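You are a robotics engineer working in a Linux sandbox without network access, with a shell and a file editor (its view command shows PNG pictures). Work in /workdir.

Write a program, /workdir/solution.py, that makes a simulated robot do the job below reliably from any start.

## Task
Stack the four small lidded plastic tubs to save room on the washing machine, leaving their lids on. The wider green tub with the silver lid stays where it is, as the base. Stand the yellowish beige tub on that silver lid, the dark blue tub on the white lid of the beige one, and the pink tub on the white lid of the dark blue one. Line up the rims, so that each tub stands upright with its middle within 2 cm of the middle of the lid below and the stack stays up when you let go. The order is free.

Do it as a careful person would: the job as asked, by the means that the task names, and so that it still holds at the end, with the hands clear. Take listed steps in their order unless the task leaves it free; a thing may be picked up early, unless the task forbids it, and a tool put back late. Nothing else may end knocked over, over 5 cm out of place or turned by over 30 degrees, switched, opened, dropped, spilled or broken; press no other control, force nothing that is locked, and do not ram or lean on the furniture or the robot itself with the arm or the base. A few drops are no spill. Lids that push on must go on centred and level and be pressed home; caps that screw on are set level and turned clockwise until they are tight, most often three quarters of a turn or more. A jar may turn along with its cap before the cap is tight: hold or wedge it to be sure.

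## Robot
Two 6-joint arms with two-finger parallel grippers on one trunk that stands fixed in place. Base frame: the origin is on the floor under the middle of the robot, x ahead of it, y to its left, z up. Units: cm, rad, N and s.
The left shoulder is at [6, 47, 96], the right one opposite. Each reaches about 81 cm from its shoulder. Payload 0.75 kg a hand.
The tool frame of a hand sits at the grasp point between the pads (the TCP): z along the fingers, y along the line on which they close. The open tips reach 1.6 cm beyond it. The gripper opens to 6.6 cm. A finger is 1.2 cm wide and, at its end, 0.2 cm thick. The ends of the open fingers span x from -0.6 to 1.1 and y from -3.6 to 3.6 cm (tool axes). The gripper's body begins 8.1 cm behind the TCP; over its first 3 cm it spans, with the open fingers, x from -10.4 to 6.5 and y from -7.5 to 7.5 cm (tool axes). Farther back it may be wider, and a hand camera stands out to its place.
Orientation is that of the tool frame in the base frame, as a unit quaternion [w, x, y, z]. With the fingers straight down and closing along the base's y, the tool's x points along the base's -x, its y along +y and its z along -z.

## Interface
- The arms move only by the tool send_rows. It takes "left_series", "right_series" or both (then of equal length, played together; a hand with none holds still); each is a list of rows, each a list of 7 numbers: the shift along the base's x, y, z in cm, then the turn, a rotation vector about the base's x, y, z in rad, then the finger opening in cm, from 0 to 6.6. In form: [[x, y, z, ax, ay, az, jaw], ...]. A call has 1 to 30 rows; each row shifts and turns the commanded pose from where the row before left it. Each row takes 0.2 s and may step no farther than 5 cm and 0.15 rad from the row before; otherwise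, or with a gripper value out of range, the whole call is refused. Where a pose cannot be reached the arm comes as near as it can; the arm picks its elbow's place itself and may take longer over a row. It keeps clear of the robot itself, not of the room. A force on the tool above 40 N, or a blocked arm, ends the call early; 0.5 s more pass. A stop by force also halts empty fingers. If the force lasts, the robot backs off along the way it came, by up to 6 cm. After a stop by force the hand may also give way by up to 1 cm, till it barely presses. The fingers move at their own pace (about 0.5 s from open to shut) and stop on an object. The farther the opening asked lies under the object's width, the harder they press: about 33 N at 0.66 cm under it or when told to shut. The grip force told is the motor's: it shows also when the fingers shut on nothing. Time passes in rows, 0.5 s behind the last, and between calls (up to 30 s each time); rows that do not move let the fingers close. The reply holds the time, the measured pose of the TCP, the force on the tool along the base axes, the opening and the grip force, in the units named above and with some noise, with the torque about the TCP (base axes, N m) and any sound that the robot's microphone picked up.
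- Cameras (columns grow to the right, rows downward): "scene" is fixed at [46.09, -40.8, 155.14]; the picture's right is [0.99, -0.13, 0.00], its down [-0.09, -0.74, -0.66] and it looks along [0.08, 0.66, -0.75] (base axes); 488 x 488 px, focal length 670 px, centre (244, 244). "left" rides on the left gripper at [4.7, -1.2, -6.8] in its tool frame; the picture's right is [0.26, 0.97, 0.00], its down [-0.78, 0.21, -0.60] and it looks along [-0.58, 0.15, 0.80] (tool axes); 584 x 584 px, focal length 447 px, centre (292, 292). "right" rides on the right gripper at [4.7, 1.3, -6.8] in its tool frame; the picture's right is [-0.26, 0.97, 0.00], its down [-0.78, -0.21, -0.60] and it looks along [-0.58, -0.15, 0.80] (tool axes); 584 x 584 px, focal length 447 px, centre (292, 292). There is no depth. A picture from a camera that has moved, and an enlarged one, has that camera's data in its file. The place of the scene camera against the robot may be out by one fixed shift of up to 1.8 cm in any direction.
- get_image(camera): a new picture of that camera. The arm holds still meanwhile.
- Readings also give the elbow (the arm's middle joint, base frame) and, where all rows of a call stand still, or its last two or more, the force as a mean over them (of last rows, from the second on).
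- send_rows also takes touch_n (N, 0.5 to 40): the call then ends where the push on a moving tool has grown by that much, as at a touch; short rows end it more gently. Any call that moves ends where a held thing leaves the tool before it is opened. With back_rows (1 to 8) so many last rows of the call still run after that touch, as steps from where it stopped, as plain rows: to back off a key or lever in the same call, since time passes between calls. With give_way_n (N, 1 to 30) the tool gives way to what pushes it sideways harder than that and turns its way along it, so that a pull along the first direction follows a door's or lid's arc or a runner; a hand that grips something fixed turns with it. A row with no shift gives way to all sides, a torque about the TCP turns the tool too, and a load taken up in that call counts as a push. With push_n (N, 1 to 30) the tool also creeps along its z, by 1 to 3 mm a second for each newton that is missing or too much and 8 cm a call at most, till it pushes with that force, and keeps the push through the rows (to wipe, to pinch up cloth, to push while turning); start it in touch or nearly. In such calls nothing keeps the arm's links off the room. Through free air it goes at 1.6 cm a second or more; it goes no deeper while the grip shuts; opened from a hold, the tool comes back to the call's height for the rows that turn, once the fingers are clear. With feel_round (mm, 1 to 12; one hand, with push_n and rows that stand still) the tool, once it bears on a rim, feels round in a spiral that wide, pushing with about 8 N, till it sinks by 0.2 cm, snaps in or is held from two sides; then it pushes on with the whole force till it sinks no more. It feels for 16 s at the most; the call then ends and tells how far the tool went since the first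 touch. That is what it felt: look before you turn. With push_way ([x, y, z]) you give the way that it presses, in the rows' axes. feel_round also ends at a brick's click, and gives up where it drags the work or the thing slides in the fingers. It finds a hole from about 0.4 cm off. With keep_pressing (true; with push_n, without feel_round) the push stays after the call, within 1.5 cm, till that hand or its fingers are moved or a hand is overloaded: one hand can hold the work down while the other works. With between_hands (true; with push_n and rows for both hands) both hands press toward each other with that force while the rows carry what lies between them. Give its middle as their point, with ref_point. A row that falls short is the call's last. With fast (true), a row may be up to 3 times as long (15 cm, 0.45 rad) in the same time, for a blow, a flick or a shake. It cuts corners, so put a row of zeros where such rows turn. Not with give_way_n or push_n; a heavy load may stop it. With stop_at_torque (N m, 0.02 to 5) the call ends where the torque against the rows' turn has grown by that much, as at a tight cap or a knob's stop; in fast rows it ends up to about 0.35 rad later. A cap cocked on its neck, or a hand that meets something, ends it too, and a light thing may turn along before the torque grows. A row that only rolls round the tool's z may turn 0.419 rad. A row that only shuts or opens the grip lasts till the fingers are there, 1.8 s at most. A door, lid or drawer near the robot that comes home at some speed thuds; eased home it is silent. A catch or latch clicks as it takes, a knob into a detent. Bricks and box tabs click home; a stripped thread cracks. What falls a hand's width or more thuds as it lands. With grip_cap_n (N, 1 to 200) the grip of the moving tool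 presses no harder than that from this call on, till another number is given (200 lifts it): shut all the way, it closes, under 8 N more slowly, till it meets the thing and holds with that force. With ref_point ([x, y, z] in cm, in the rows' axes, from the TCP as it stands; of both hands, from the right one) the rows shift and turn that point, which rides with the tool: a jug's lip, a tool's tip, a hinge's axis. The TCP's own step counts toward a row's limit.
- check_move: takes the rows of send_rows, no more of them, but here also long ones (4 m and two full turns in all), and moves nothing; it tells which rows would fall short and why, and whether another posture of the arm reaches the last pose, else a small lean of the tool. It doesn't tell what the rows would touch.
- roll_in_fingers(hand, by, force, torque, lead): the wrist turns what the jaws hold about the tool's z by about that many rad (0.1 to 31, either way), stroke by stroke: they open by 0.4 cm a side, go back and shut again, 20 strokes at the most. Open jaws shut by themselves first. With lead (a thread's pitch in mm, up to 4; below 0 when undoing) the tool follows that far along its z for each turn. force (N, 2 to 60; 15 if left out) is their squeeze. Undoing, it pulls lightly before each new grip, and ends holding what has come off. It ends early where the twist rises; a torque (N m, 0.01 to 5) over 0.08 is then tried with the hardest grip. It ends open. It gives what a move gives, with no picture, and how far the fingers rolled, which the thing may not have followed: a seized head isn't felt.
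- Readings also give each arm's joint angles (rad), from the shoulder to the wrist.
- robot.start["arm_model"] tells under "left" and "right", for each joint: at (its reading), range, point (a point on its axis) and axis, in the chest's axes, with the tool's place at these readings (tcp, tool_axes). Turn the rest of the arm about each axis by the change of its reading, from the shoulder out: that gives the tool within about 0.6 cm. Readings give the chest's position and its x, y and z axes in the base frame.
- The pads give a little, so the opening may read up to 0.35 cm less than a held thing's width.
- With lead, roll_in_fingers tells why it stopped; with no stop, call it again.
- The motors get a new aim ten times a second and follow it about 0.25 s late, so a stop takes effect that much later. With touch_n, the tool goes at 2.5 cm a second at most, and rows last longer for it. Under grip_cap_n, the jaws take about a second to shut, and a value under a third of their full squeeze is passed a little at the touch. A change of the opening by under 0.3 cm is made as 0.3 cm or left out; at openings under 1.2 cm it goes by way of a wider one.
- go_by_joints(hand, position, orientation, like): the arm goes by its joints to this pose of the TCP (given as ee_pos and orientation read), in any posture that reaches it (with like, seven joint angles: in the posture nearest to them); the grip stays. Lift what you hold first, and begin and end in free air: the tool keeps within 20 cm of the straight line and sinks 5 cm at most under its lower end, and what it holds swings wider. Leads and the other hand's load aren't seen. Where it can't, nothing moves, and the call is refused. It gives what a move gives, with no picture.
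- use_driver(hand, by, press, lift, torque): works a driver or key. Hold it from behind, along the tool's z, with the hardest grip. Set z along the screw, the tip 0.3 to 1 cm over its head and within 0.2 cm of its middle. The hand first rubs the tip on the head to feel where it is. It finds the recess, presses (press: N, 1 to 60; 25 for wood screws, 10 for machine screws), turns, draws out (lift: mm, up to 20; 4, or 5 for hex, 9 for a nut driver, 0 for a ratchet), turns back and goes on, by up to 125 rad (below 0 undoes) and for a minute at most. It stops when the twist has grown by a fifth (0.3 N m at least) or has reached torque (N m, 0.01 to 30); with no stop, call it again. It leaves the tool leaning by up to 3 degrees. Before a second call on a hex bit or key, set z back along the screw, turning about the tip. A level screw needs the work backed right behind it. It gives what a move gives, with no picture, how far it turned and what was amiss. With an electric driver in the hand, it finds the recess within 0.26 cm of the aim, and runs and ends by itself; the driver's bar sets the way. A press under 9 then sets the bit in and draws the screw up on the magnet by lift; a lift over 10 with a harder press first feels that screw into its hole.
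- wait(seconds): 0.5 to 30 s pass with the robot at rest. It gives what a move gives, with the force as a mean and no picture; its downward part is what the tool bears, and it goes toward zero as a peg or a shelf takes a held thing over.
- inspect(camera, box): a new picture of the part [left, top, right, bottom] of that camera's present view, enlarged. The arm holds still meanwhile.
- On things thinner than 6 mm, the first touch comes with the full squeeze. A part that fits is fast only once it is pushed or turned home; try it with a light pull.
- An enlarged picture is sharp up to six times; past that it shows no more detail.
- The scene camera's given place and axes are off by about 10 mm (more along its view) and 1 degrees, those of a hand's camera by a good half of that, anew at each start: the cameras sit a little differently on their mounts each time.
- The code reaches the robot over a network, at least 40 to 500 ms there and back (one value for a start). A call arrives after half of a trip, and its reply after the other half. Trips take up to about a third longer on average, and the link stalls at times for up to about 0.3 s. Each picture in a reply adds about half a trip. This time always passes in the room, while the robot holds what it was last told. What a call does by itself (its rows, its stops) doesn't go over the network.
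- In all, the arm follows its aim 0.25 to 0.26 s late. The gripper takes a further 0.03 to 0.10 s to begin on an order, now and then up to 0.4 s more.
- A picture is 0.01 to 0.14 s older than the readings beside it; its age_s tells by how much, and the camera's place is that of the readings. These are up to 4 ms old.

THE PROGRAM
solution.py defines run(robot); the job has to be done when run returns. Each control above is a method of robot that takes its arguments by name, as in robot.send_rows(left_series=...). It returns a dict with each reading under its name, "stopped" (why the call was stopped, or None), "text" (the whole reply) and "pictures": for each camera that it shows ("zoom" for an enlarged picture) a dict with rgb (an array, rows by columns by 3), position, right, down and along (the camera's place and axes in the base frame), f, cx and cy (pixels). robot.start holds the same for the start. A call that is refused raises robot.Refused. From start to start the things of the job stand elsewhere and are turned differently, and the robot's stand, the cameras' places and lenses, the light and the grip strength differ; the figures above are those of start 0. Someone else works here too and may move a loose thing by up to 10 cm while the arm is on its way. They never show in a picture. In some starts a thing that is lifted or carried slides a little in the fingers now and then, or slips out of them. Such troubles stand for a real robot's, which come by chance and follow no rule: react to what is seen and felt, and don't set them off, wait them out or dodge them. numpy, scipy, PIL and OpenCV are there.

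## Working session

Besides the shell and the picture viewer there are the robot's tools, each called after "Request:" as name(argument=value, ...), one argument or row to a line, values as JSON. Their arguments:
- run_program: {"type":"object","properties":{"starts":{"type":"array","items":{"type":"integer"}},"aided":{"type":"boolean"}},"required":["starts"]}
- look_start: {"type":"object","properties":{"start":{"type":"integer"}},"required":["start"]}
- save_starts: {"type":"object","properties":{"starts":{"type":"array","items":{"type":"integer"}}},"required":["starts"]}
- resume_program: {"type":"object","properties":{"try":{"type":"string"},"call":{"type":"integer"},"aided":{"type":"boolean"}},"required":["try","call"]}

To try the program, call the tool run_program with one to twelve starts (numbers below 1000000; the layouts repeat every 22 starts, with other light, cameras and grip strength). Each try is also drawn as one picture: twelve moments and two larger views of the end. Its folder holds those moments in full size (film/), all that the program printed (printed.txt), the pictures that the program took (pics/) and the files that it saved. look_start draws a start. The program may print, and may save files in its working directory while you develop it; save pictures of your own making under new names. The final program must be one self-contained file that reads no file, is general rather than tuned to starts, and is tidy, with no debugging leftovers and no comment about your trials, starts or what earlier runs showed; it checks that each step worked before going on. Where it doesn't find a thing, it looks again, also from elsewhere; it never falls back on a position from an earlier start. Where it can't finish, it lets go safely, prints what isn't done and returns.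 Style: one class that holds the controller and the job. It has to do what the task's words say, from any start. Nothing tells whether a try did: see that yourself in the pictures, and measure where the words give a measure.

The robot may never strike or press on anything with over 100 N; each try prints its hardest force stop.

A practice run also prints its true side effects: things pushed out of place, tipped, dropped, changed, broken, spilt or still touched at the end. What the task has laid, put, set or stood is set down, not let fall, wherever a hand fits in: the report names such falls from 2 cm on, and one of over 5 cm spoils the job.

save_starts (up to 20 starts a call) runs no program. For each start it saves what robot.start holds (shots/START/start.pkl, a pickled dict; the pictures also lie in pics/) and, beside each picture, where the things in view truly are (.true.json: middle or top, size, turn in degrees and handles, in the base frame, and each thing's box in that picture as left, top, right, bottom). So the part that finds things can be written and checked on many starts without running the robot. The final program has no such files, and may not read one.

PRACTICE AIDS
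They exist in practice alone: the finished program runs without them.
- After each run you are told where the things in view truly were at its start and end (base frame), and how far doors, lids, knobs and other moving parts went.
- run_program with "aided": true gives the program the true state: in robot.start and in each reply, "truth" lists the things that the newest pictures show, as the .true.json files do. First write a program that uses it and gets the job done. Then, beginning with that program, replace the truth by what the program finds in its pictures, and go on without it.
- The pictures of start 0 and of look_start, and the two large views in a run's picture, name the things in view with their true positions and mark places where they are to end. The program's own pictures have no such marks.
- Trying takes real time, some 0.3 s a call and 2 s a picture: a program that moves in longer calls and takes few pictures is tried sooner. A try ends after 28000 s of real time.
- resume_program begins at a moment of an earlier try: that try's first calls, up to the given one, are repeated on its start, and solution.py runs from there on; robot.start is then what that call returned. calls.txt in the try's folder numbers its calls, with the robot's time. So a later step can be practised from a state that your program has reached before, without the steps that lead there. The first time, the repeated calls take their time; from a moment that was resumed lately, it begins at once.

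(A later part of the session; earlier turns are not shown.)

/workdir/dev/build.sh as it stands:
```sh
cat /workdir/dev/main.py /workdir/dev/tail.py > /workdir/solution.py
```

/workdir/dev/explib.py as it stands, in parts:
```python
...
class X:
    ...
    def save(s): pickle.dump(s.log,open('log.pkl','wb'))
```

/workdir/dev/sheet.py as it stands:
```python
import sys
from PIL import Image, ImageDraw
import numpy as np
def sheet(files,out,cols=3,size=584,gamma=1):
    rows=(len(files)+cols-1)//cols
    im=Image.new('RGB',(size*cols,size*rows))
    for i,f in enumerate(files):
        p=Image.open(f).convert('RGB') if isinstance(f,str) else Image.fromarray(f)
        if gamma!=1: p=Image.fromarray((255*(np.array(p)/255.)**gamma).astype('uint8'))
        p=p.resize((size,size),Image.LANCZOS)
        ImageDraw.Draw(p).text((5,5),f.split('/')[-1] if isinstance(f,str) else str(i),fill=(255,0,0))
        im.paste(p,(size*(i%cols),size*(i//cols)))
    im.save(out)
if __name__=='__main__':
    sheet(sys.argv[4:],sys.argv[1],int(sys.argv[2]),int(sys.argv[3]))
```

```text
truly, at the end (base frame, cm): body butter jar middle [56.8, 7.4, 93.0], turned 114.0 degrees; clay mask lid middle [57.0, 7.2, 89.8], turned 90.0 degrees; night cream jar middle [56.7, 7.1, 98.9], turned 78.0 degrees; body butter lid middle [56.8, 7.4, 96.2], turned 114.0 degrees; sugar scrub jar middle [56.7, 7.2, 104.4], turned 96.0 degrees; night cream lid middle [56.7, 7.1, 101.7], turned 78.0 degrees; dosing cup middle [44.6, -18.8, 88.5], turned 90.0 degrees; sugar scrub lid middle [56.7, 7.2, 107.2], turned 96.0 degrees; washing machine program dial middle [36.2, -4.5, 77.6], turned to -0.0 degrees (shut 0.0, open 315.0); washing machine power button middle [37.0, -20.0, 76.0], slid to -0.0 (shut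 0.0, open 0.2); jug of liquid wash middle [64.6, -18.8, 91.5], turned -90.0 degrees; washing machine soap drawer middle [45.3, 13.6, 77.0], slid to 0.0 (shut 0.0, open 20.0); clay mask jar middle [57.0, 7.2, 87.0], turned 90.0 degrees
truly, parts that move: washing machine soap drawer slides from 0 (shut) to 200 (open) mm: 0 at the start, 0 to 0 on the way, 0 at the end; tumble dryer start button slides from 0 (shut) to 2 (open) mm: -0 at the start, -0 to -0 on the way, -0 at the end; washing machine program dial turns from 0 (shut) to 315 (open) degrees: -0 at the start, -0 to -0 on the way, -0 at the end; tumble dryer power button slides from 0 (shut) to 2 (open) mm: -0 at the start, -0 to -0 on the way, -0 at the end; tumble dryer program dial turns from 0 (shut) to 315 (open) degrees: -0 at the start, -0 to -0 on the way, -0 at the end; tap spout turns from 0 (shut) to 60 (open) degrees: 0 at the start, 0 to 0 on the way, 0 at the end; washing machine power button slides from 0 (shut) to 2 (open) mm: -0 at the start, -0 to -0 on the way, -0 at the end; washing machine start button slides from 0 (shut) to 2 (open) mm: -0 at the start, -0 to -0 on the way, -0 at the end
The tubs are stacked, 0.4, 0.3, 0.1 cm off the middles of the lids below.

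start 250007: the program ran to its end; ended at 270 s after 172 calls; force stops 0; side effects: none; picture: runs/019_start250007/film.png
truly, at the start (base frame, cm): body butter jar middle [62.5, -10.0, 87.5], turned 90.0 degrees; clay mask lid middle [64.5, 3.0, 89.8], turned 90.0 degrees; night cream jar middle [62.5, 16.0, 87.0], turned 90.0 degrees; body butter lid middle [62.5, -10.0, 90.8], turned 90.0 degrees; sugar scrub jar middle [52.5, -2.0, 87.0], turned 90.0 degrees; night cream lid middle [62.5, 16.0, 89.8], turned 90.0 degrees; sugar scrub lid middle [52.5, -2.0, 89.8], turned 90.0 degrees; washing machine program dial middle [36.2, -4.5, 77.6], turned to -0.0 degrees (shut 0.0, open 315.0); washing machine soap drawer middle [45.3, 13.6, 77.0], slid to 0.0 (shut 0.0, open 20.0); tumble dryer start button middle [35.0, 32.5, 76.0], slid to -0.0 (shut 0.0, open 0.2); tap spout middle [76.5, -70.0, 113.0], turned to 0.0 degrees (shut 0.0, open 60.0); clay mask jar middle [64.5, 3.0, 87.0], turned 90.0 degrees
truly, at the end (base frame, cm): body butter jar middle [64.1, 3.2, 93.0], turned 111.0 degrees; clay mask lid middle [64.5, 3.0, 89.8], turned 90.0 degrees; night cream jar middle [64.4, 3.7, 99.0], turned 80.0 degrees; body butter lid middle [64.1, 3.2, 96.3], turned 111.0 degrees; sugar scrub jar middle [64.3, 3.9, 104.4], turned 100.0 degrees; night cream lid middle [64.4, 3.7, 101.7], turned 80.0 degrees; dosing cup middle [52.1, -23.0, 88.5], turned 90.0 degrees; sugar scrub lid middle [64.3, 3.9, 107.2], turned 100.0 degrees; washing machine soap drawer middle [45.3, 13.6, 77.0], slid to 0.0 (shut 0.0, open 20.0); jug of liquid wash middle [72.1, -23.0, 91.5], turned -90.0 degrees; clay mask jar middle [64.5, 3.0, 87.0], turned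 90.0 degrees; glass cleaner spray trigger middle [80.6, 20.7, 107.5], turned to -0.0 degrees (shut 0.0, open 20.0); glass cleaner spray middle [80.6, 17.0, 98.5], turned -90.0 degrees; limescale remover spray trigger middle [80.6, 4.7, 107.5], turned to -0.0 degrees (shut 0.0, open 20.0)
truly, parts that move: washing machine program dial turns from 0 (shut) to 315 (open) degrees: -0 at the start, -0 to -0 on the way, -0 at the end; washing machine soap drawer slides from 0 (shut) to 200 (open) mm: 0 at the start, 0 to 0 on the way, 0 at the end; tumble dryer start button slides from 0 (shut) to 2 (open) mm: -0 at the start, -0 to -0 on the way, -0 at the end; tap spout turns from 0 (shut) to 60 (open) degrees: 0 at the start, 0 to 0 on the way, 0 at the end; tumble dryer power button slides from 0 (shut) to 2 (open) mm: -0 at the start, -0 to -0 on the way, -0 at the end; glass cleaner spray trigger turns from 0 (shut) to 20 (open) degrees: -0 at the start, -0 to -0 on the way, -0 at the end; limescale remover spray trigger turns from 0 (shut) to 20 (open) degrees: -0 at the start, -0 to -0 on the way, -0 at the end; washing machine power button slides from 0 (shut) to 2 (open) mm: -0 at the start, -0 to -0 on the way, -0 at the end
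The tubs are stacked, 0.5, 0.5, 0.3 cm off the middles of the lids below.

start 333331: the program ran to its end; ended at 250 s after 154 calls; force stops 0; side effects: none; picture: runs/019_start333331/film.png
truly, at the start (base frame, cm): body butter jar middle [55.0, -5.8, 87.5], turned 90.0 degrees; clay mask lid middle [57.0, 7.2, 89.8], turned 90.0 degrees; night cream jar middle [55.0, 20.2, 87.0], turned 90.0 degrees; body butter lid middle [55.0, -5.8, 90.8], turned 90.0 degrees; sugar scrub jar middle [45.0, 2.2, 87.0], turned 90.0 degrees; night cream lid middle [55.0, 20.2, 89.8], turned 90.0 degrees; sugar scrub lid middle [45.0, 2.2, 89.8], turned 90.0 degrees; washing machine soap drawer middle [45.3, 13.6, 77.0], slid to 0.0 (shut 0.0, open 20.0); clay mask jar middle [57.0, 7.2, 87.0], turned 90.0 degrees; tumble dryer start button middle [35.0, 32.5, 76.0], slid to -0.0 (shut 0.0, open 0.2); tumble dryer power button middle [35.0, 43.0, 76.0], slid to -0.0 (shut 0.0, open 0.2); washing machine program dial middle [36.2, -4.5, 77.6], turned to -0.0 degrees (shut 0.0, open 315.0); tap spout middle [76.5, -70.0, 113.0], turned to 0.0 degrees (shut 0.0, open 60.0); dosing cup middle [44.6, -18.8, 88.5], turned 90.0 degrees
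truly, at the end (base frame, cm): body butter jar middle [56.9, 7.1, 93.0], turned 112.0 degrees; clay mask lid middle [57.0, 7.2, 89.8], turned 90.0 degrees; night cream jar middle [56.7, 7.3, 99.0], turned 74.0 degrees; body butter lid middle [56.9, 7.1, 96.3], turned 112.0 degrees; sugar scrub jar middle [56.4, 7.3, 104.4], turned 104.0 degrees; night cream lid middle [56.7, 7.3, 101.7], turned 74.0 degrees; dosing cup middle [44.6, -18.8, 88.5], turned 90.0 degrees; sugar scrub lid middle [56.4, 7.3, 107.2], turned 104.0 degrees; washing machine program dial middle [36.2, -4.5, 77.6], turned to -0.0 degrees (shut 0.0, open 315.0); tumble dryer start button middle [35.0, 32.5, 76.0], slid to -0.0 (shut 0.0, open 0.2); washing machine power button middle [37.0, -20.0, 76.0], slid to -0.0 (shut 0.0, open 0.2); jug of liquid wash middle [64.6, -18.8, 91.5], turned -90.0 degrees; washing machine soap drawer middle [45.3, 13.6, 77.0], slid to 0.0 (shut 0.0, open 20.0); clay mask jar middle [57.0, 7.2, 87.0], turned 90.0 degrees
truly, parts that move: washing machine soap drawer slides from 0 (shut) to 200 (open) mm: 0 at the start, 0 to 0 on the way, 0 at the end; tumble dryer start button slides from 0 (shut) to 2 (open) mm: -0 at the start, -0 to -0 on the way, -0 at the end; tumble dryer power button slides from 0 (shut) to 2 (open) mm: -0 at the start, -0 to -0 on the way, -0 at the end; washing machine program dial turns from 0 (shut) to 315 (open) degrees: -0 at the start, -0 to -0 on the way, -0 at the end; tap spout turns from 0 (shut) to 60 (open) degrees: 0 at the start, 0 to 0 on the way, 0 at the end; tumble dryer program dial turns from 0 (shut) to 315 (open) degrees: -0 at the start, -0 to -0 on the way, -0 at the end; washing machine power button slides from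 0 (shut) to 2 (open) mm: -0 at the start, -0 to -0 on the way, -0 at the end; washing machine start button slides from 0 (shut) to 2 (open) mm: -0 at the start, -0 to -0 on the way, -0 at the end
The tubs are stacked, 0.2, 0.4, 0.2 cm off the middles of the lids below.

start 417293: the program ran to its end; ended at 268 s after 155 calls; force stops 0; side effects: none; picture: runs/019_start417293/film.png
truly, at the start (base frame, cm): body butter jar middle [59.6, -10.0, 87.5], turned 90.0 degrees; clay mask lid middle [61.6, 3.0, 89.8], turned 90.0 degrees; night cream jar middle [59.6, 16.0, 87.0], turned 90.0 degrees; body butter lid middle [59.6, -10.0, 90.8], turned 90.0 degrees; sugar scrub jar middle [49.6, -2.0, 87.0], turned 90.0 degrees; night cream lid middle [59.6, 16.0, 89.8], turned 90.0 degrees; dosing cup middle [49.2, -23.0, 88.5], turned 90.0 degrees; sugar scrub lid middle [49.6, -2.0, 89.8], turned 90.0 degrees; washing machine program dial middle [36.2, -4.5, 77.6], turned to -0.0 degrees (shut 0.0, open 315.0); washing machine power button middle [37.0, -20.0, 76.0], slid to -0.0 (shut 0.0, open 0.2); washing machine soap drawer middle [45.3, 13.6, 77.0], slid to 0.0 (shut 0.0, open 20.0); washing machine start button middle [37.0, -30.5, 76.0], slid to -0.0 (shut 0.0, open 0.2); tumble dryer start button middle [35.0, 32.5, 76.0], slid to -0.0 (shut 0.0, open 0.2); clay mask jar middle [61.6, 3.0, 87.0], turned 90.0 degrees; jug of liquid wash middle [69.2, -23.0, 91.5], turned -90.0 degrees
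truly, at the end (base frame, cm): body butter jar middle [61.5, 3.0, 93.0], turned 112.0 degrees; clay mask lid middle [61.6, 3.0, 89.8], turned 90.0 degrees; night cream jar middle [61.4, 2.8, 99.0], turned 81.0 degrees; body butter lid middle [61.5, 3.0, 96.3], turned 112.0 degrees; sugar scrub jar middle [61.2, 2.8, 104.4], turned 101.0 degrees; night cream lid middle [61.4, 2.8, 101.7], turned 81.0 degrees; dosing cup middle [49.2, -23.0, 88.5], turned 90.0 degrees; sugar scrub lid middle [61.2, 2.8, 107.2], turned 101.0 degrees; washing machine soap drawer middle [45.3, 13.6, 77.0], slid to 0.0 (shut 0.0, open 20.0); washing machine program dial middle [36.2, -4.5, 77.6], turned to -0.0 degrees (shut 0.0, open 315.0); jug of liquid wash middle [69.2, -23.0, 91.5], turned -90.0 degrees; clay mask jar middle [61.6, 3.0, 87.0], turned 90.0 degrees; glass cleaner spray trigger middle [80.6, 20.7, 107.5], turned to -0.0 degrees (shut 0.0, open 20.0)
truly, parts that move: washing machine program dial turns from 0 (shut) to 315 (open) degrees: -0 at the start, -0 to -0 on the way, -0 at the end; washing machine power button slides from 0 (shut) to 2 (open) mm: -0 at the start, -0 to -0 on the way, -0 at the end; washing machine soap drawer slides from 0 (shut) to 200 (open) mm: 0 at the start, 0 to 0 on the way, 0 at the end; washing machine start button slides from 0 (shut) to 2 (open) mm: -0 at the start, -0 to -0 on the way, -0 at the end; tumble dryer start button slides from 0 (shut) to 2 (open) mm: -0 at the start, -0 to -0 on the way, -0 at the end; tumble dryer power button slides from 0 (shut) to 2 (open) mm: -0 at the start, -0 to -0 on the way, -0 at the end; glass cleaner spray trigger turns from 0 (shut) to 20 (open) degrees: -0 at the start, -0 to -0 on the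 way, -0 at the end; limescale remover spray trigger turns from 0 (shut) to 20 (open) degrees: -0 at the start, -0 to -0 on the way, -0 at the end
The tubs are stacked, 0.2, 0.3, 0.2 cm off the middles of the lids below.

start 524287: the program ran to its end; ended at 953 s after 544 calls; force stops 0; side effects: jar tipped; jar was dropped, not set down; picture: runs/019_start524287/film.png
truly, at the start (base frame, cm): body butter jar middle [55.0, -6.2, 87.5], turned 90.0 degrees; clay mask lid middle [57.0, 6.8, 89.8], turned 90.0 degrees; night cream jar middle [55.0, 19.8, 87.0], turned 90.0 degrees; body butter lid middle [55.0, -6.2, 90.8], turned 90.0 degrees; sugar scrub jar middle [45.0, 1.8, 87.0], turned 90.0 degrees; night cream lid middle [55.0, 19.8, 89.8], turned 90.0 degrees; sugar scrub lid middle [45.0, 1.8, 89.8], turned 90.0 degrees; washing machine soap drawer middle [45.3, 13.6, 77.0], slid to 0.0 (shut 0.0, open 20.0); clay mask jar middle [57.0, 6.8, 87.0], turned 90.0 degrees; washing machine program dial middle [36.2, -4.5, 77.6], turned to -0.0 degrees (shut 0.0, open 315.0); tumble dryer start button middle [35.0, 32.5, 76.0], slid to -0.0 (shut 0.0, open 0.2); dosing cup middle [44.6, -19.2, 88.5], turned 90.0 degrees
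truly, at the end (base frame, cm): body butter jar middle [52.6, -12.9, 88.0], turned 26.0 degrees; clay mask lid middle [57.0, 6.8, 89.8], turned 90.0 degrees; night cream jar middle [55.0, 19.8, 87.0], turned 90.0 degrees; body butter lid middle [54.0, -15.9, 88.0], turned 26.0 degrees; sugar scrub jar middle [45.1, 1.9, 87.0], turned 89.0 degrees; night cream lid middle [55.0, 19.8, 89.8], turned 90.0 degrees; dosing cup middle [44.6, -19.2, 88.5], turned 90.0 degrees; sugar scrub lid middle [45.1, 1.9, 89.8], turned 89.0 degrees; washing machine program dial middle [36.2, -4.5, 77.6], turned to -0.0 degrees (shut 0.0, open 315.0); jug of liquid wash middle [64.6, -19.2, 91.5], turned -90.0 degrees; washing machine soap drawer middle [45.3, 13.6, 77.0], slid to 0.0 (shut 0.0, open 20.0); clay mask jar middle [57.0, 6.8, 87.0], turned 90.0 degrees
truly, parts that move: washing machine soap drawer slides from 0 (shut) to 200 (open) mm: 0 at the start, 0 to 0 on the way, 0 at the end; washing machine program dial turns from 0 (shut) to 315 (open) degrees: -0 at the start, -0 to -0 on the way, -0 at the end; tumble dryer start button slides from 0 (shut) to 2 (open) mm: -0 at the start, -0 to -0 on the way, -0 at the end; tumble dryer program dial turns from 0 (shut) to 315 (open) degrees: -0 at the start, -0 to -0 on the way, -0 at the end; tumble dryer power button slides from 0 (shut) to 2 (open) mm: -0 at the start, -0 to -0 on the way, -0 at the end; washing machine power button slides from 0 (shut) to 2 (open) mm: -0 at the start, -0 to -0 on the way, -0 at the end; washing machine start button slides from 0 (shut) to 2 (open) mm: -0 at the start, -0 to -0 on the way, -0 at the end; limescale remover spray trigger turns from 0 (shut) to 20 (open) degrees: -0 at the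 start, -0 to -0 on the way, -0 at the end
Setback: the beige tub has slid in the fingers.
Setback: the left arm's move is cut short: stopped in row 6 (left hand): the held thing left the tool; the commanded pose is now the measured one.
Setback: there is no safe way to take the beige tub.
Setback: there is no safe way to take the beige tub.
Setback: there is no safe way to take the beige tub.
Setback: there is no safe way to take the beige tub.
Setback: there is no safe way to take the beige tub.
Setback: there is no safe way to take the beige tub.
Setback: there is no safe way to take the beige tub.
Setback: there is no safe way to take the beige tub.
Setback: there is no safe way to take the beige tub.
Setback: there is no safe way to take the beige tub.
Setback: there is no safe way to take the beige tub.
Setback: there is no safe way to take the beige tub.
Setback: there is no safe way to take the beige tub.
Setback: there is no safe way to take the beige tub.
Setback: there is no safe way to take the beige tub.
Setback: there is no safe way to take the beige tub.
Setback: there is no safe way to take the beige tub.
Not done: the beige tub does not stand in the middle of the green tub's lid.
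Not done: the blue tub does not stand in the middle of the beige tub's lid.
Not done: the pink tub does not stand in the middle of the blue tub's lid.

start 611953: the program ran to its end; ended at 205 s after 129 calls; force stops 0; side effects: none; picture: runs/019_start611953/film.png
truly, at the start (base frame, cm): body butter jar middle [55.0, -16.9, 87.5], turned 90.0 degrees; clay mask lid middle [57.0, -3.9, 89.8], turned 90.0 degrees; night cream jar middle [55.0, 9.1, 87.0], turned 90.0 degrees; body butter lid middle [55.0, -16.9, 90.8], turned 90.0 degrees; sugar scrub jar middle [45.0, -8.9, 87.0], turned 90.0 degrees; night cream lid middle [55.0, 9.1, 89.8], turned 90.0 degrees; sugar scrub lid middle [45.0, -8.9, 89.8], turned 90.0 degrees; dosing cup middle [44.6, -29.9, 88.5], turned 90.0 degrees; washing machine program dial middle [36.2, -4.5, 77.6], turned to -0.0 degrees (shut 0.0, open 315.0); washing machine soap drawer middle [45.3, 13.6, 77.0], slid to 0.0 (shut 0.0, open 20.0); washing machine power button middle [37.0, -20.0, 76.0], slid to -0.0 (shut 0.0, open 0.2); clay mask jar middle [57.0, -3.9, 87.0], turned 90.0 degrees; washing machine start button middle [37.0, -30.5, 76.0], slid to -0.0 (shut 0.0, open 0.2); tumble dryer start button middle [35.0, 32.5, 76.0], slid to -0.0 (shut 0.0, open 0.2); jug of liquid wash middle [64.6, -29.9, 91.5], turned -90.0 degrees
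truly, at the end (base frame, cm): body butter jar middle [56.7, -3.9, 93.0], turned 100.0 degrees; clay mask lid middle [57.0, -3.9, 89.8], turned 90.0 degrees; night cream jar middle [56.6, -3.9, 99.0], turned 85.0 degrees; body butter lid middle [56.7, -3.9, 96.3], turned 100.0 degrees; sugar scrub jar middle [56.7, -3.9, 104.4], turned 86.0 degrees; night cream lid middle [56.6, -3.9, 101.7], turned 85.0 degrees; dosing cup middle [44.6, -29.9, 88.5], turned 90.0 degrees; sugar scrub lid middle [56.7, -3.9, 107.2], turned 86.0 degrees; washing machine power button middle [37.0, -20.0, 76.0], slid to -0.0 (shut 0.0, open 0.2); washing machine soap drawer middle [45.3, 13.6, 77.0], slid to 0.0 (shut 0.0, open 20.0); jug of liquid wash middle [64.6, -29.9, 91.5], turned -90.0 degrees; washing machine program dial middle [36.2, -4.5, 77.6], turned to -0.0 degrees (shut 0.0, open 315.0); clay mask jar middle [57.0, -3.9, 87.0], turned 90.0 degrees; glass cleaner spray trigger middle [80.6, 20.7, 107.5], turned to -0.0 degrees (shut 0.0, open 20.0)
truly, parts that move: washing machine program dial turns from 0 (shut) to 315 (open) degrees: -0 at the start, -0 to -0 on the way, -0 at the end; washing machine soap drawer slides from 0 (shut) to 200 (open) mm: 0 at the start, 0 to 0 on the way, 0 at the end; washing machine power button slides from 0 (shut) to 2 (open) mm: -0 at the start, -0 to -0 on the way, -0 at the end; washing machine start button slides from 0 (shut) to 2 (open) mm: -0 at the start, -0 to -0 on the way, -0 at the end; tumble dryer start button slides from 0 (shut) to 2 (open) mm: -0 at the start, -0 to -0 on the way, -0 at the end; tumble dryer program dial turns from 0 (shut) to 315 (open) degrees: -0 at the start, -0 to -0 on the way, -0 at the end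; tumble dryer power button slides from 0 (shut) to 2 (open) mm: -0 at the start, -0 to -0 on the way, -0 at the end; glass cleaner spray trigger turns from 0 (shut) to 20 (open) degrees: -0 at the start, -0 to -0 on the way, -0 at the end
The tubs are stacked, 0.3, 0.1, 0.1 cm off the middles of the lids below.

start 746773: the program ran to its end; ended at 332 s after 221 calls; force stops 0; side effects: none; picture: runs/019_start746773/film.png
truly, at the start (base frame, cm): body butter jar middle [55.0, -6.2, 87.5], turned 90.0 degrees; clay mask lid middle [57.0, 6.8, 89.8], turned 90.0 degrees; night cream jar middle [55.0, 19.8, 87.0], turned 90.0 degrees; body butter lid middle [55.0, -6.2, 90.8], turned 90.0 degrees; sugar scrub jar middle [45.0, 1.8, 87.0], turned 90.0 degrees; night cream lid middle [55.0, 19.8, 89.8], turned 90.0 degrees; dosing cup middle [44.6, -19.2, 88.5], turned 90.0 degrees; sugar scrub lid middle [45.0, 1.8, 89.8], turned 90.0 degrees; washing machine program dial middle [36.2, -4.5, 77.6], turned to -0.0 degrees (shut 0.0, open 315.0); washing machine power button middle [37.0, -20.0, 76.0], slid to -0.0 (shut 0.0, open 0.2); tumble dryer start button middle [35.0, 32.5, 76.0], slid to -0.0 (shut 0.0, open 0.2); washing machine soap drawer middle [45.3, 13.6, 77.0], slid to 0.0 (shut 0.0, open 20.0); clay mask jar middle [57.0, 6.8, 87.0], turned 90.0 degrees; washing machine start button middle [37.0, -30.5, 76.0], slid to -0.0 (shut 0.0, open 0.2); tumble dryer power button middle [35.0, 43.0, 76.0], slid to -0.0 (shut 0.0, open 0.2); jug of liquid wash middle [64.6, -19.2, 91.5], turned -90.0 degrees
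truly, at the end (base frame, cm): body butter jar middle [57.1, 6.7, 93.0], turned 118.0 degrees; clay mask lid middle [57.0, 6.8, 89.8], turned 90.0 degrees; night cream jar middle [57.2, 6.7, 99.0], turned 81.0 degrees; body butter lid middle [57.1, 6.7, 96.3], turned 118.0 degrees; sugar scrub jar middle [56.9, 6.9, 104.4], turned 102.0 degrees; night cream lid middle [57.2, 6.7, 101.7], turned 81.0 degrees; dosing cup middle [44.6, -19.2, 88.5], turned 90.0 degrees; sugar scrub lid middle [56.9, 6.9, 107.2], turned 102.0 degrees; washing machine program dial middle [36.2, -4.5, 77.6], turned to -0.0 degrees (shut 0.0, open 315.0); jug of liquid wash middle [64.6, -19.2, 91.5], turned -90.0 degrees; washing machine soap drawer middle [45.3, 13.6, 77.0], slid to 0.0 (shut 0.0, open 20.0); clay mask jar middle [57.0, 6.8, 87.0], turned 90.0 degrees
truly, parts that move: washing machine program dial turns from 0 (shut) to 315 (open) degrees: -0 at the start, -0 to -0 on the way, -0 at the end; washing machine power button slides from 0 (shut) to 2 (open) mm: -0 at the start, -0 to -0 on the way, -0 at the end; tumble dryer start button slides from 0 (shut) to 2 (open) mm: -0 at the start, -0 to -0 on the way, -0 at the end; washing machine soap drawer slides from 0 (shut) to 200 (open) mm: 0 at the start, 0 to 0 on the way, 0 at the end; washing machine start button slides from 0 (shut) to 2 (open) mm: -0 at the start, -0 to -0 on the way, -0 at the end; tumble dryer power button slides from 0 (shut) to 2 (open) mm: -0 at the start, -0 to -0 on the way, -0 at the end; tumble dryer program dial turns from 0 (shut) to 315 (open) degrees: -0 at the start, -0 to -0 on the way, -0 at the end; limescale remover spray trigger turns from 0 (shut) to 20 (open) degrees: -0 at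 the start, -0 to -0 on the way, -0 at the end
Setback: the beige tub has slid in the fingers.
Setback: the beige tub has slid in the fingers.
The tubs are stacked, 0.1, 0.0, 0.3 cm off the middles of the lids below.

start 868019: the program ran to its end; ended at 216 s after 149 calls; force stops 0; side effects: none; picture: runs/019_start868019/film.png
truly, at the start (base frame, cm): body butter jar middle [55.0, -5.8, 87.5], turned 90.0 degrees; clay mask lid middle [57.0, 7.2, 89.8], turned 90.0 degrees; night cream jar middle [55.0, 20.2, 87.0], turned 90.0 degrees; body butter lid middle [55.0, -5.8, 90.8], turned 90.0 degrees; sugar scrub jar middle [45.0, 2.2, 87.0], turned 90.0 degrees; night cream lid middle [55.0, 20.2, 89.8], turned 90.0 degrees; sugar scrub lid middle [45.0, 2.2, 89.8], turned 90.0 degrees; tumble dryer start button middle [35.0, 32.5, 76.0], slid to -0.0 (shut 0.0, open 0.2); washing machine soap drawer middle [45.3, 13.6, 77.0], slid to 0.0 (shut 0.0, open 20.0); clay mask jar middle [57.0, 7.2, 87.0], turned 90.0 degrees; tumble dryer power button middle [35.0, 43.0, 76.0], slid to -0.0 (shut 0.0, open 0.2); washing machine program dial middle [36.2, -4.5, 77.6], turned to -0.0 degrees (shut 0.0, open 315.0)
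truly, at the end (base frame, cm): body butter jar middle [57.1, 7.0, 93.0], turned 112.0 degrees; clay mask lid middle [57.0, 7.2, 89.8], turned 90.0 degrees; night cream jar middle [57.1, 7.1, 99.0], turned 78.0 degrees; body butter lid middle [57.1, 7.0, 96.3], turned 112.0 degrees; sugar scrub jar middle [57.0, 7.4, 104.4], turned 100.0 degrees; night cream lid middle [57.1, 7.1, 101.7], turned 78.0 degrees; dosing cup middle [44.6, -18.8, 88.5], turned 90.0 degrees; sugar scrub lid middle [57.0, 7.4, 107.2], turned 100.0 degrees; washing machine program dial middle [36.2, -4.5, 77.6], turned to -0.0 degrees (shut 0.0, open 315.0); washing machine power button middle [37.0, -20.0, 76.0], slid to -0.0 (shut 0.0, open 0.2); jug of liquid wash middle [64.6, -18.8, 91.5], turned -90.0 degrees; washing machine soap drawer middle [45.3, 13.6, 77.0], slid to 0.0 (shut 0.0, open 20.0); clay mask jar middle [57.0, 7.2, 87.0], turned 90.0 degrees
truly, parts that move: tumble dryer start button slides from 0 (shut) to 2 (open) mm: -0 at the start, -0 to -0 on the way, -0 at the end; washing machine soap drawer slides from 0 (shut) to 200 (open) mm: 0 at the start, 0 to 0 on the way, 0 at the end; tumble dryer power button slides from 0 (shut) to 2 (open) mm: -0 at the start, -0 to -0 on the way, -0 at the end; washing machine program dial turns from 0 (shut) to 315 (open) degrees: -0 at the start, -0 to -0 on the way, -0 at the end; tumble dryer program dial turns from 0 (shut) to 315 (open) degrees: -0 at the start, -0 to -0 on the way, -0 at the end; tap spout turns from 0 (shut) to 60 (open) degrees: 0 at the start, 0 to 0 on the way, 0 at the end; washing machine power button slides from 0 (shut) to 2 (open) mm: -0 at the start, -0 to -0 on the way, -0 at the end; washing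 machine start button slides from 0 (shut) to 2 (open) mm: -0 at the start, -0 to -0 on the way, -0 at the end
The tubs are stacked, 0.2, 0.2, 0.3 cm off the middles of the lids below.

start 999983: the program ran to its end; ended at 329 s after 188 calls; force stops 0; side effects: none; picture: runs/019_start999983/film.png
truly, at the start (base frame, cm): body butter jar middle [55.0, -4.1, 87.5], turned 90.0 degrees; clay mask lid middle [57.0, 8.9, 89.8], turned 90.0 degrees; night cream jar middle [55.0, 21.9, 87.0], turned 90.0 degrees; body butter lid middle [55.0, -4.1, 90.8], turned 90.0 degrees; sugar scrub jar middle [45.0, 3.9, 87.0], turned 90.0 degrees; night cream lid middle [55.0, 21.9, 89.8], turned 90.0 degrees; sugar scrub lid middle [45.0, 3.9, 89.8], turned 90.0 degrees; clay mask jar middle [57.0, 8.9, 87.0], turned 90.0 degrees; washing machine soap drawer middle [45.3, 13.6, 77.0], slid to 0.0 (shut 0.0, open 20.0); tumble dryer start button middle [35.0, 32.5, 76.0], slid to -0.0 (shut 0.0, open 0.2); washing machine program dial middle [36.2, -4.5, 77.6], turned to -0.0 degrees (shut 0.0, open 315.0); dosing cup middle [44.6, -17.1, 88.5], turned 90.0 degrees; tumble dryer power button middle [35.0, 43.0, 76.0], slid to -0.0 (shut 0.0, open 0.2)
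truly, at the end (base frame, cm): body butter jar middle [57.4, 8.9, 93.0], turned 99.0 degrees; clay mask lid middle [57.0, 8.9, 89.8], turned 90.0 degrees; night cream jar middle [57.0, 8.9, 99.0], turned 80.0 degrees; body butter lid middle [57.4, 8.9, 96.3], turned 99.0 degrees; sugar scrub jar middle [56.9, 9.1, 104.4], turned 101.0 degrees; night cream lid middle [57.0, 8.9, 101.7], turned 80.0 degrees; dosing cup middle [44.6, -17.1, 88.5], turned 90.0 degrees; sugar scrub lid middle [56.9, 9.1, 107.2], turned 101.0 degrees; tumble dryer start button middle [35.0, 32.5, 76.0], slid to -0.0 (shut 0.0, open 0.2); washing machine program dial middle [36.2, -4.5, 77.6], turned to -0.0 degrees (shut 0.0, open 315.0); jug of liquid wash middle [64.6, -17.1, 91.5], turned -90.0 degrees; washing machine soap drawer middle [45.3, 13.6, 77.0], slid to 0.0 (shut 0.0, open 20.0); clay mask jar middle [57.0, 8.9, 87.0], turned 90.0 degrees; washing machine start button middle [37.0, -30.5, 76.0], slid to -0.0 (shut 0.0, open 0.2); tumble dryer program dial middle [34.2, 58.5, 77.6], turned to -0.0 degrees (shut 0.0, open 315.0)
truly, parts that move: washing machine soap drawer slides from 0 (shut) to 200 (open) mm: 0 at the start, 0 to 0 on the way, 0 at the end; tumble dryer start button slides from 0 (shut) to 2 (open) mm: -0 at the start, -0 to -0 on the way, -0 at the end; washing machine program dial turns from 0 (shut) to 315 (open) degrees: -0 at the start, -0 to -0 on the way, -0 at the end; tumble dryer power button slides from 0 (shut) to 2 (open) mm: -0 at the start, -0 to -0 on the way, -0 at the end; tumble dryer program dial turns from 0 (shut) to 315 (open) degrees: -0 at the start, -0 to -0 on the way, -0 at the end; washing machine start button slides from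 0 (shut) to 2 (open) mm: -0 at the start, -0 to -0 on the way, -0 at the end; washing machine power button slides from 0 (shut) to 2 (open) mm: -0 at the start, -0 to -0 on the way, -0 at the end; limescale remover spray trigger turns from 0 (shut) to 20 (open) degrees: -0 at the start, -0 to -0 on the way, -0 at the end
Setback: the fingers do not get round the beige tub.
The tubs are stacked, 0.3, 0.3, 0.1 cm off the middles of the lids below.
```

View /workdir/runs/019_start48211/film.png

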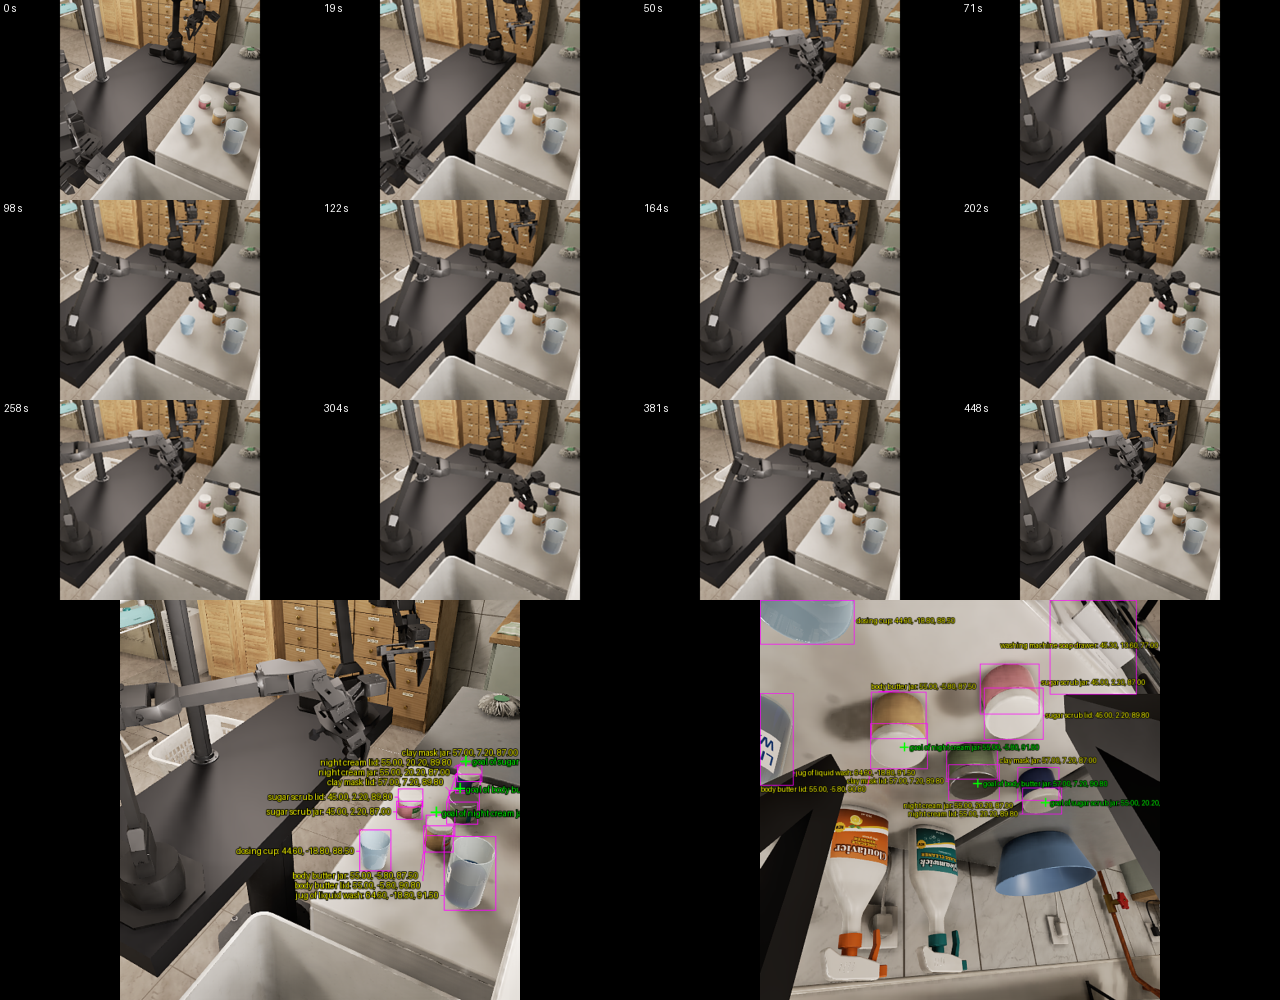

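View /workdir/runs/019_start524287/film.png

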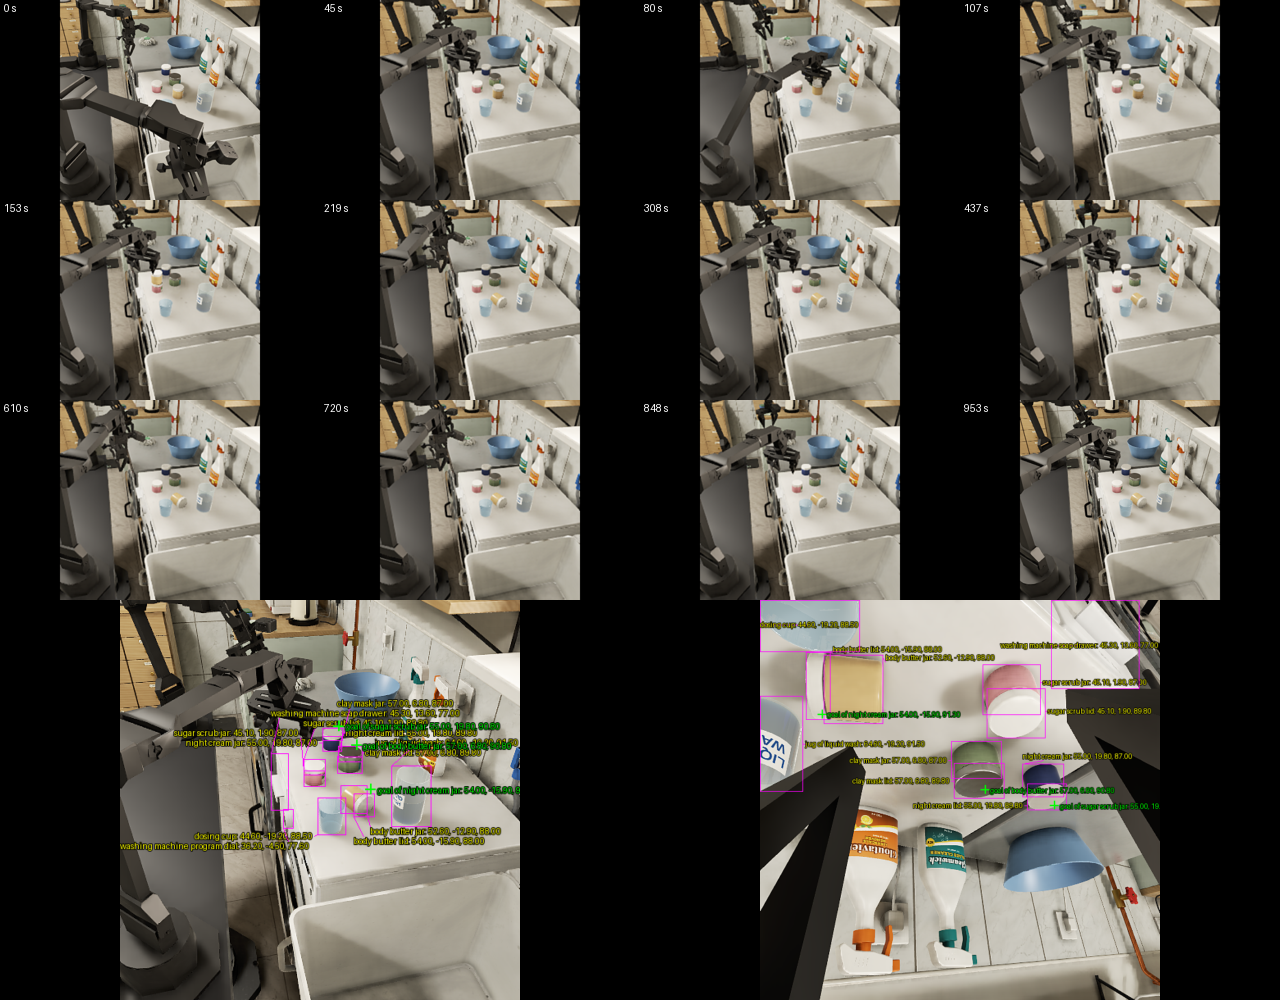

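```bash
cd /workdir; cat dev/tail.py; cat dev/brief.sh; cat dev/show.py; ls dev; ls runs/019_start48211/pics | head -40 | tr '\n' ' '; df -h . | tail -1
```

```text
# ================= development tail =================
import pickle as _pk, traceback as _tb, time as _time
_N={'green':'clay mask','beige':'body butter','blue':'night cream','pink':'sugar scrub'}
class _Rec:
    def __init__(s,robot):
        s._r=robot; s.start=robot.start; s.Refused=robot.Refused; s.log=[('start',{},robot.start)]; s.lines=[]; s.truth={}
        s.note(robot.start)
    def note(s,rep):
        s.fresh={t['name']:t for t in rep.get('truth',[]) or []}; s.truth.update(s.fresh)
    def say(s,*a): s.lines.append('[%d] '%(len(s.log)-1)+' '.join(str(x) for x in a))
    def __getattr__(s,name):
        f=getattr(s._r,name)
        def g(**k):
            try: rep=f(**k)
            except Exception as e:
                s.log.append((name,k,{'refused':str(e)})); s.say('REFUSED',name,e); raise
            s.log.append((name,k,rep)); s.note(rep)
            if 'out of reach' in rep.get('text',''): s.say('SHORT',[l for l in rep['text'].split('\n') if 'out of reach' in l])
            if rep.get('stopped'): s.say('STOP',rep['stopped'],'|',[l for l in rep['text'].split('\n') if not l.startswith(('left_','right_','chest','left j','right j','stopped'))])
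            return rep
        return g
def _r(v,n=2): return np.round(np.asarray(v,float),n).tolist()
_print=print
def print(*a):
    _print(*a)
    if _R: _R[0].say('PRINT',*a)
_R=[]
class _Dbg(TubStacker):
    def study(s,arm,picture):
        camera=arm.side
        s._fits=[]
        v=super().study(arm,picture); out=[]
        for n in v.seen:
            p=s.pose(n); T=s.robot.fresh; a,b=T.get(_N[n]+' jar'),T.get(_N[n]+' lid'); e=''
            if b: e=' e'+str(_r(p.position+p.axes[:,2]*(TUBS[n].height-0.7)-b['centre'],1))+(' tilt%s'%b['tilt'] if b['tilt'] else '')
            out.append(f"{n}{e}" if e and n not in s._moved() else f"{n}{_r(p.position,1)}{e}")
        s.robot.say('look',camera,'; '.join(sorted(out)),'|',' '.join(s._fits),'LOST %s'%sorted(s.lost) if s.lost else '')
        for a in s.arms.values():
            if a.held and a.held in v.seen:
                f,ax=s.hold_on(a); s.robot.say('    hold',_r(f+ax*TUBS[a.held].grip),'tilt',_r(np.degrees(np.arctan2(-ax[0],-ax[2])),1),'side',_r(np.degrees(ax[1]),1),'lean',_r(np.degrees(s.pose(a.held).axes[:2,2]),1),'w',s.readings[a.side+'_width'])
        return v
    def _moved(s): return [a.held for a in s.arms.values()]+[n for n in TUBS if any(f.startswith(n[:2]+'*') for f in s._fits)]
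    def take_fit(s,view,name,fit,limit):
        m=s.compare_tub(view,name,fit)[0]
        ok=super().take_fit(view,name,fit,limit)
        s._fits.append('%s%s(%.2f %.2f %.2f d%.2f a%.1f)'%('' if ok else 'REJ:',name[:2]+('*' if limit<25 else ''),fit.score,fit.edges,fit.seen,np.linalg.norm(m[:3]),np.degrees(np.linalg.norm(m[3:]))))
        return ok
    def measure_mount(s,view):
        ok=super().measure_mount(view); s.robot.say('mount',view.arm.side,ok); return ok
    def move(s,arm,waypoints,up,point=TCP,*a,**k):
        try: super().move(arm,waypoints,up,point,*a,**k)
        finally:
            f=attach(s.tool(arm),point); d=f.position-waypoints[-1]; o=outward(arm,f.position)
            s.robot.say('move',arm.side,'t',s.readings['t'],_r(waypoints[-1],1),'err(rad,lat,z)',_r([d@o,d@np.cross(UP,o),d[2]]),'lean',_r(np.degrees((f.axes@up)[:2]),1),'q',_r(s.angles(arm)),'F',s.readings[arm.side+'_force'],'w',s.readings[arm.side+'_width'])
    def follow(s,arm,path,*a,**k):
        import inspect as _i
        try: super().follow(arm,path,*a,**k)
        finally:
            if _i.stack()[1].function!='move':
                f=s.tool(arm); d=f.position-s.tool(arm,path[-1]).position; o=outward(arm,f.position)
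                s.robot.say('joint',arm.side,'t',s.readings['t'],_r(f.position,1),'err',_r([d@o,d@np.cross(UP,o),d[2]]),'q',_r(s.angles(arm)),'F',s.readings[arm.side+'_force'],'w',s.readings[arm.side+'_width'])
    def set_jaw(s,arm,o):
        super().set_jaw(arm,o); s.robot.say('jaw',arm.side,o,s.readings[arm.side+'_width'],s.readings[arm.side+'_gripper_force'],'F',s.readings[arm.side+'_force'])
    def plan(s,name,base):
        t=_time.time(); l=super().plan(name,base)
        if l.risk<99: s.robot.say('PLAN',name,base,':',l.name,'->',l.base,l.arm.side,'tilt',_r(np.degrees(l.tilt),0),'risk',_r(l.risk),'goal',_r(l.goal,1),'cpu',_r(_time.time()-t,1))
        return l
def run(robot):
    r=_Rec(robot); _R.append(r); job=_Dbg(r)
    try: job.run()
    except Exception: r.say(_tb.format_exc()); print(_tb.format_exc()[-600:])
    finally:
        for a in job.arms.values(): r.say('lag',a.side,_r(np.degrees([a.sag,a.play])),'joints',_r(np.degrees(job.state[job.part[a.side+' joints']]),1))
        open('trace.txt','w').write('\n'.join(r.lines)+'\n'); [_pk.dump(r.log[i:i+40],open('log_%02d.pkl'%(i//40),'wb')) for i in range(0,len(r.log),40)]
    return job
# brief.sh 016 : plans and setbacks of a batch
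for d in /workdir/runs/$1_*; do echo "== $(basename $d)"; grep -E 'PLAN|PRINT Set|SHORT|REFUSED|Traceback' $d/trace.txt | sed -e 's/PLAN [a-z]* [a-zA-Z]* : //; s/ goal.*//; s/PRINT Setback: //; s/tilt //; s/ risk / r/' | cut -c1-110 | tr '\n' ';'; echo; done
"""show.py run call:name ... : draw expected (green) and fitted (red) outlines"""
from score import *
from sheet import sheet
M=module(); ims=[]
for arg in ' '.join(sys.argv[1:]).split(' / '):
    path,*rest=arg.split(); want=[(int(a.split(':')[0]),a.split(':')[1]) for a in rest]
    def hook(s,view,name,i,L):
        if (i,name[:2]) in want:
            foot,axis=s.in_camera(view,name); fit=M.fit_tub(view,name,foot,axis,(1.5,2.7) if s.tubs[name].holder else (2.5,1.0)); rgb=L[i][2]['pictures'][view.arm.side]['rgb']
            sh,sc=M.colour_search(view,name,foot,axis,(1.5,2.7) if s.tubs[name].holder else (2.5,1.0))
            print(i,name,'score %.2f'%sc,fit and 'edges %.2f seen %.2f merit %.2f'%(fit.edges,fit.seen,fit.merit))
            mid=M.project(view,foot+axis*3); half=int(min(max(5.5*view.f/foot[2],40),292)); x0,y0=(int(np.clip(v-half,0,584-2*half)) for v in mid)
            K=400/(2*half); crop=lambda a: cv2.resize(a[y0:y0+2*half,x0:x0+2*half],(400,400),interpolation=cv2.INTER_CUBIC)
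            cm=np.dstack([M.colour_map(view,name)*200]*2+[np.maximum(M.colour_map(view,name)*200,(1-view.free)*120)]).astype(np.uint8)
            for t in (crop(rgb),crop(cm)):
                for pose,col in (((foot,axis),(0,255,0)),((sh,axis),(255,0,255)),((fit.middle-fit.axis*M.TUBS[name].height/2,fit.axis) if fit else None,(255,0,0))):
                    if pose is not None:
                        for p in M.project(view,M.tub_outline(name,*pose)[0]): cv2.circle(t,tuple(int(v) for v in (p+.5-(x0,y0))*K),1,col,-1)
                cv2.putText(t,'%d %s'%(i,name),(30,20),0,.6,(255,255,0),2); ims.append(t)
    feed(M,'../runs/'+path,max(c for c,_ in want)+1,hook)
sheet(ims,'/workdir/dev/a.png',4,400)
a.png
a0.png
a6.png
brief.sh
build.sh
common.py
draw.py
e.py
ed.py
exp1.py
exp2.py
explib.py
fing.py
grip.png
kin.py
main.py
main_v1.py
main_v2.py
main_v3.py
main_v4.py
moved.py
obs.pkl
obs2.pkl
replay.py
score.py
sheet.py
sheet0.png
sheet1.png
sheetL.png
show.py
slides.py
spin.py
t1.py
t10.py
t11.py
t12.py
t13.py
t14.py
t15.py
t16.py
t17.py
t18.py
t19.py
t2.py
t20.py
t3.py
t4.py
t5.py
t6.py
t7.py
t8.py
t9.py
tail.py
vis.py
000_left.json 000_left.png 000_right.json 000_right.png 000_scene.json 000_scene.png 005_left.json 005_left.png 007_left.json 007_left.png 010_left.json 010_left.png 014_left.json 014_left.png 019_right.json 019_right.png 021_right.json 021_right.png 024_right.json 024_right.png 028_right.json 028_right.png 034_left.json 034_left.png 035_right.json 035_right.png 041_left.json 041_left.png 042_right.json 042_right.png 047_left.json 047_left.png 048_right.json 048_right.png 055_left.json 055_left.png 056_right.json 056_right.png 061_left.json 061_left.png /dev/vda        252G  5.6G   76G   7% /
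```

```bash
cd /workdir; sh dev/build.sh; tail -3 solution.py | cut -c1-80; python - <<'E'
import sys; sys.path.insert(0,'dev')
from PIL import Image
ims=[Image.open('runs/019_start48211/pics/%s.png'%n).convert('RGB') for n in ('041_left','042_right')]
S=Image.new('RGB',(1168,584)); [S.paste(i,(584*k,0)) for k,i in enumerate(ims)]; S.save('dev/a.png')
E
```

```text
        for a in job.arms.values(): r.say('lag',a.side,_r(np.degrees([a.sag,a.pl
        open('trace.txt','w').write('\n'.join(r.lines)+'\n'); [_pk.dump(r.log[i:
    return job
```

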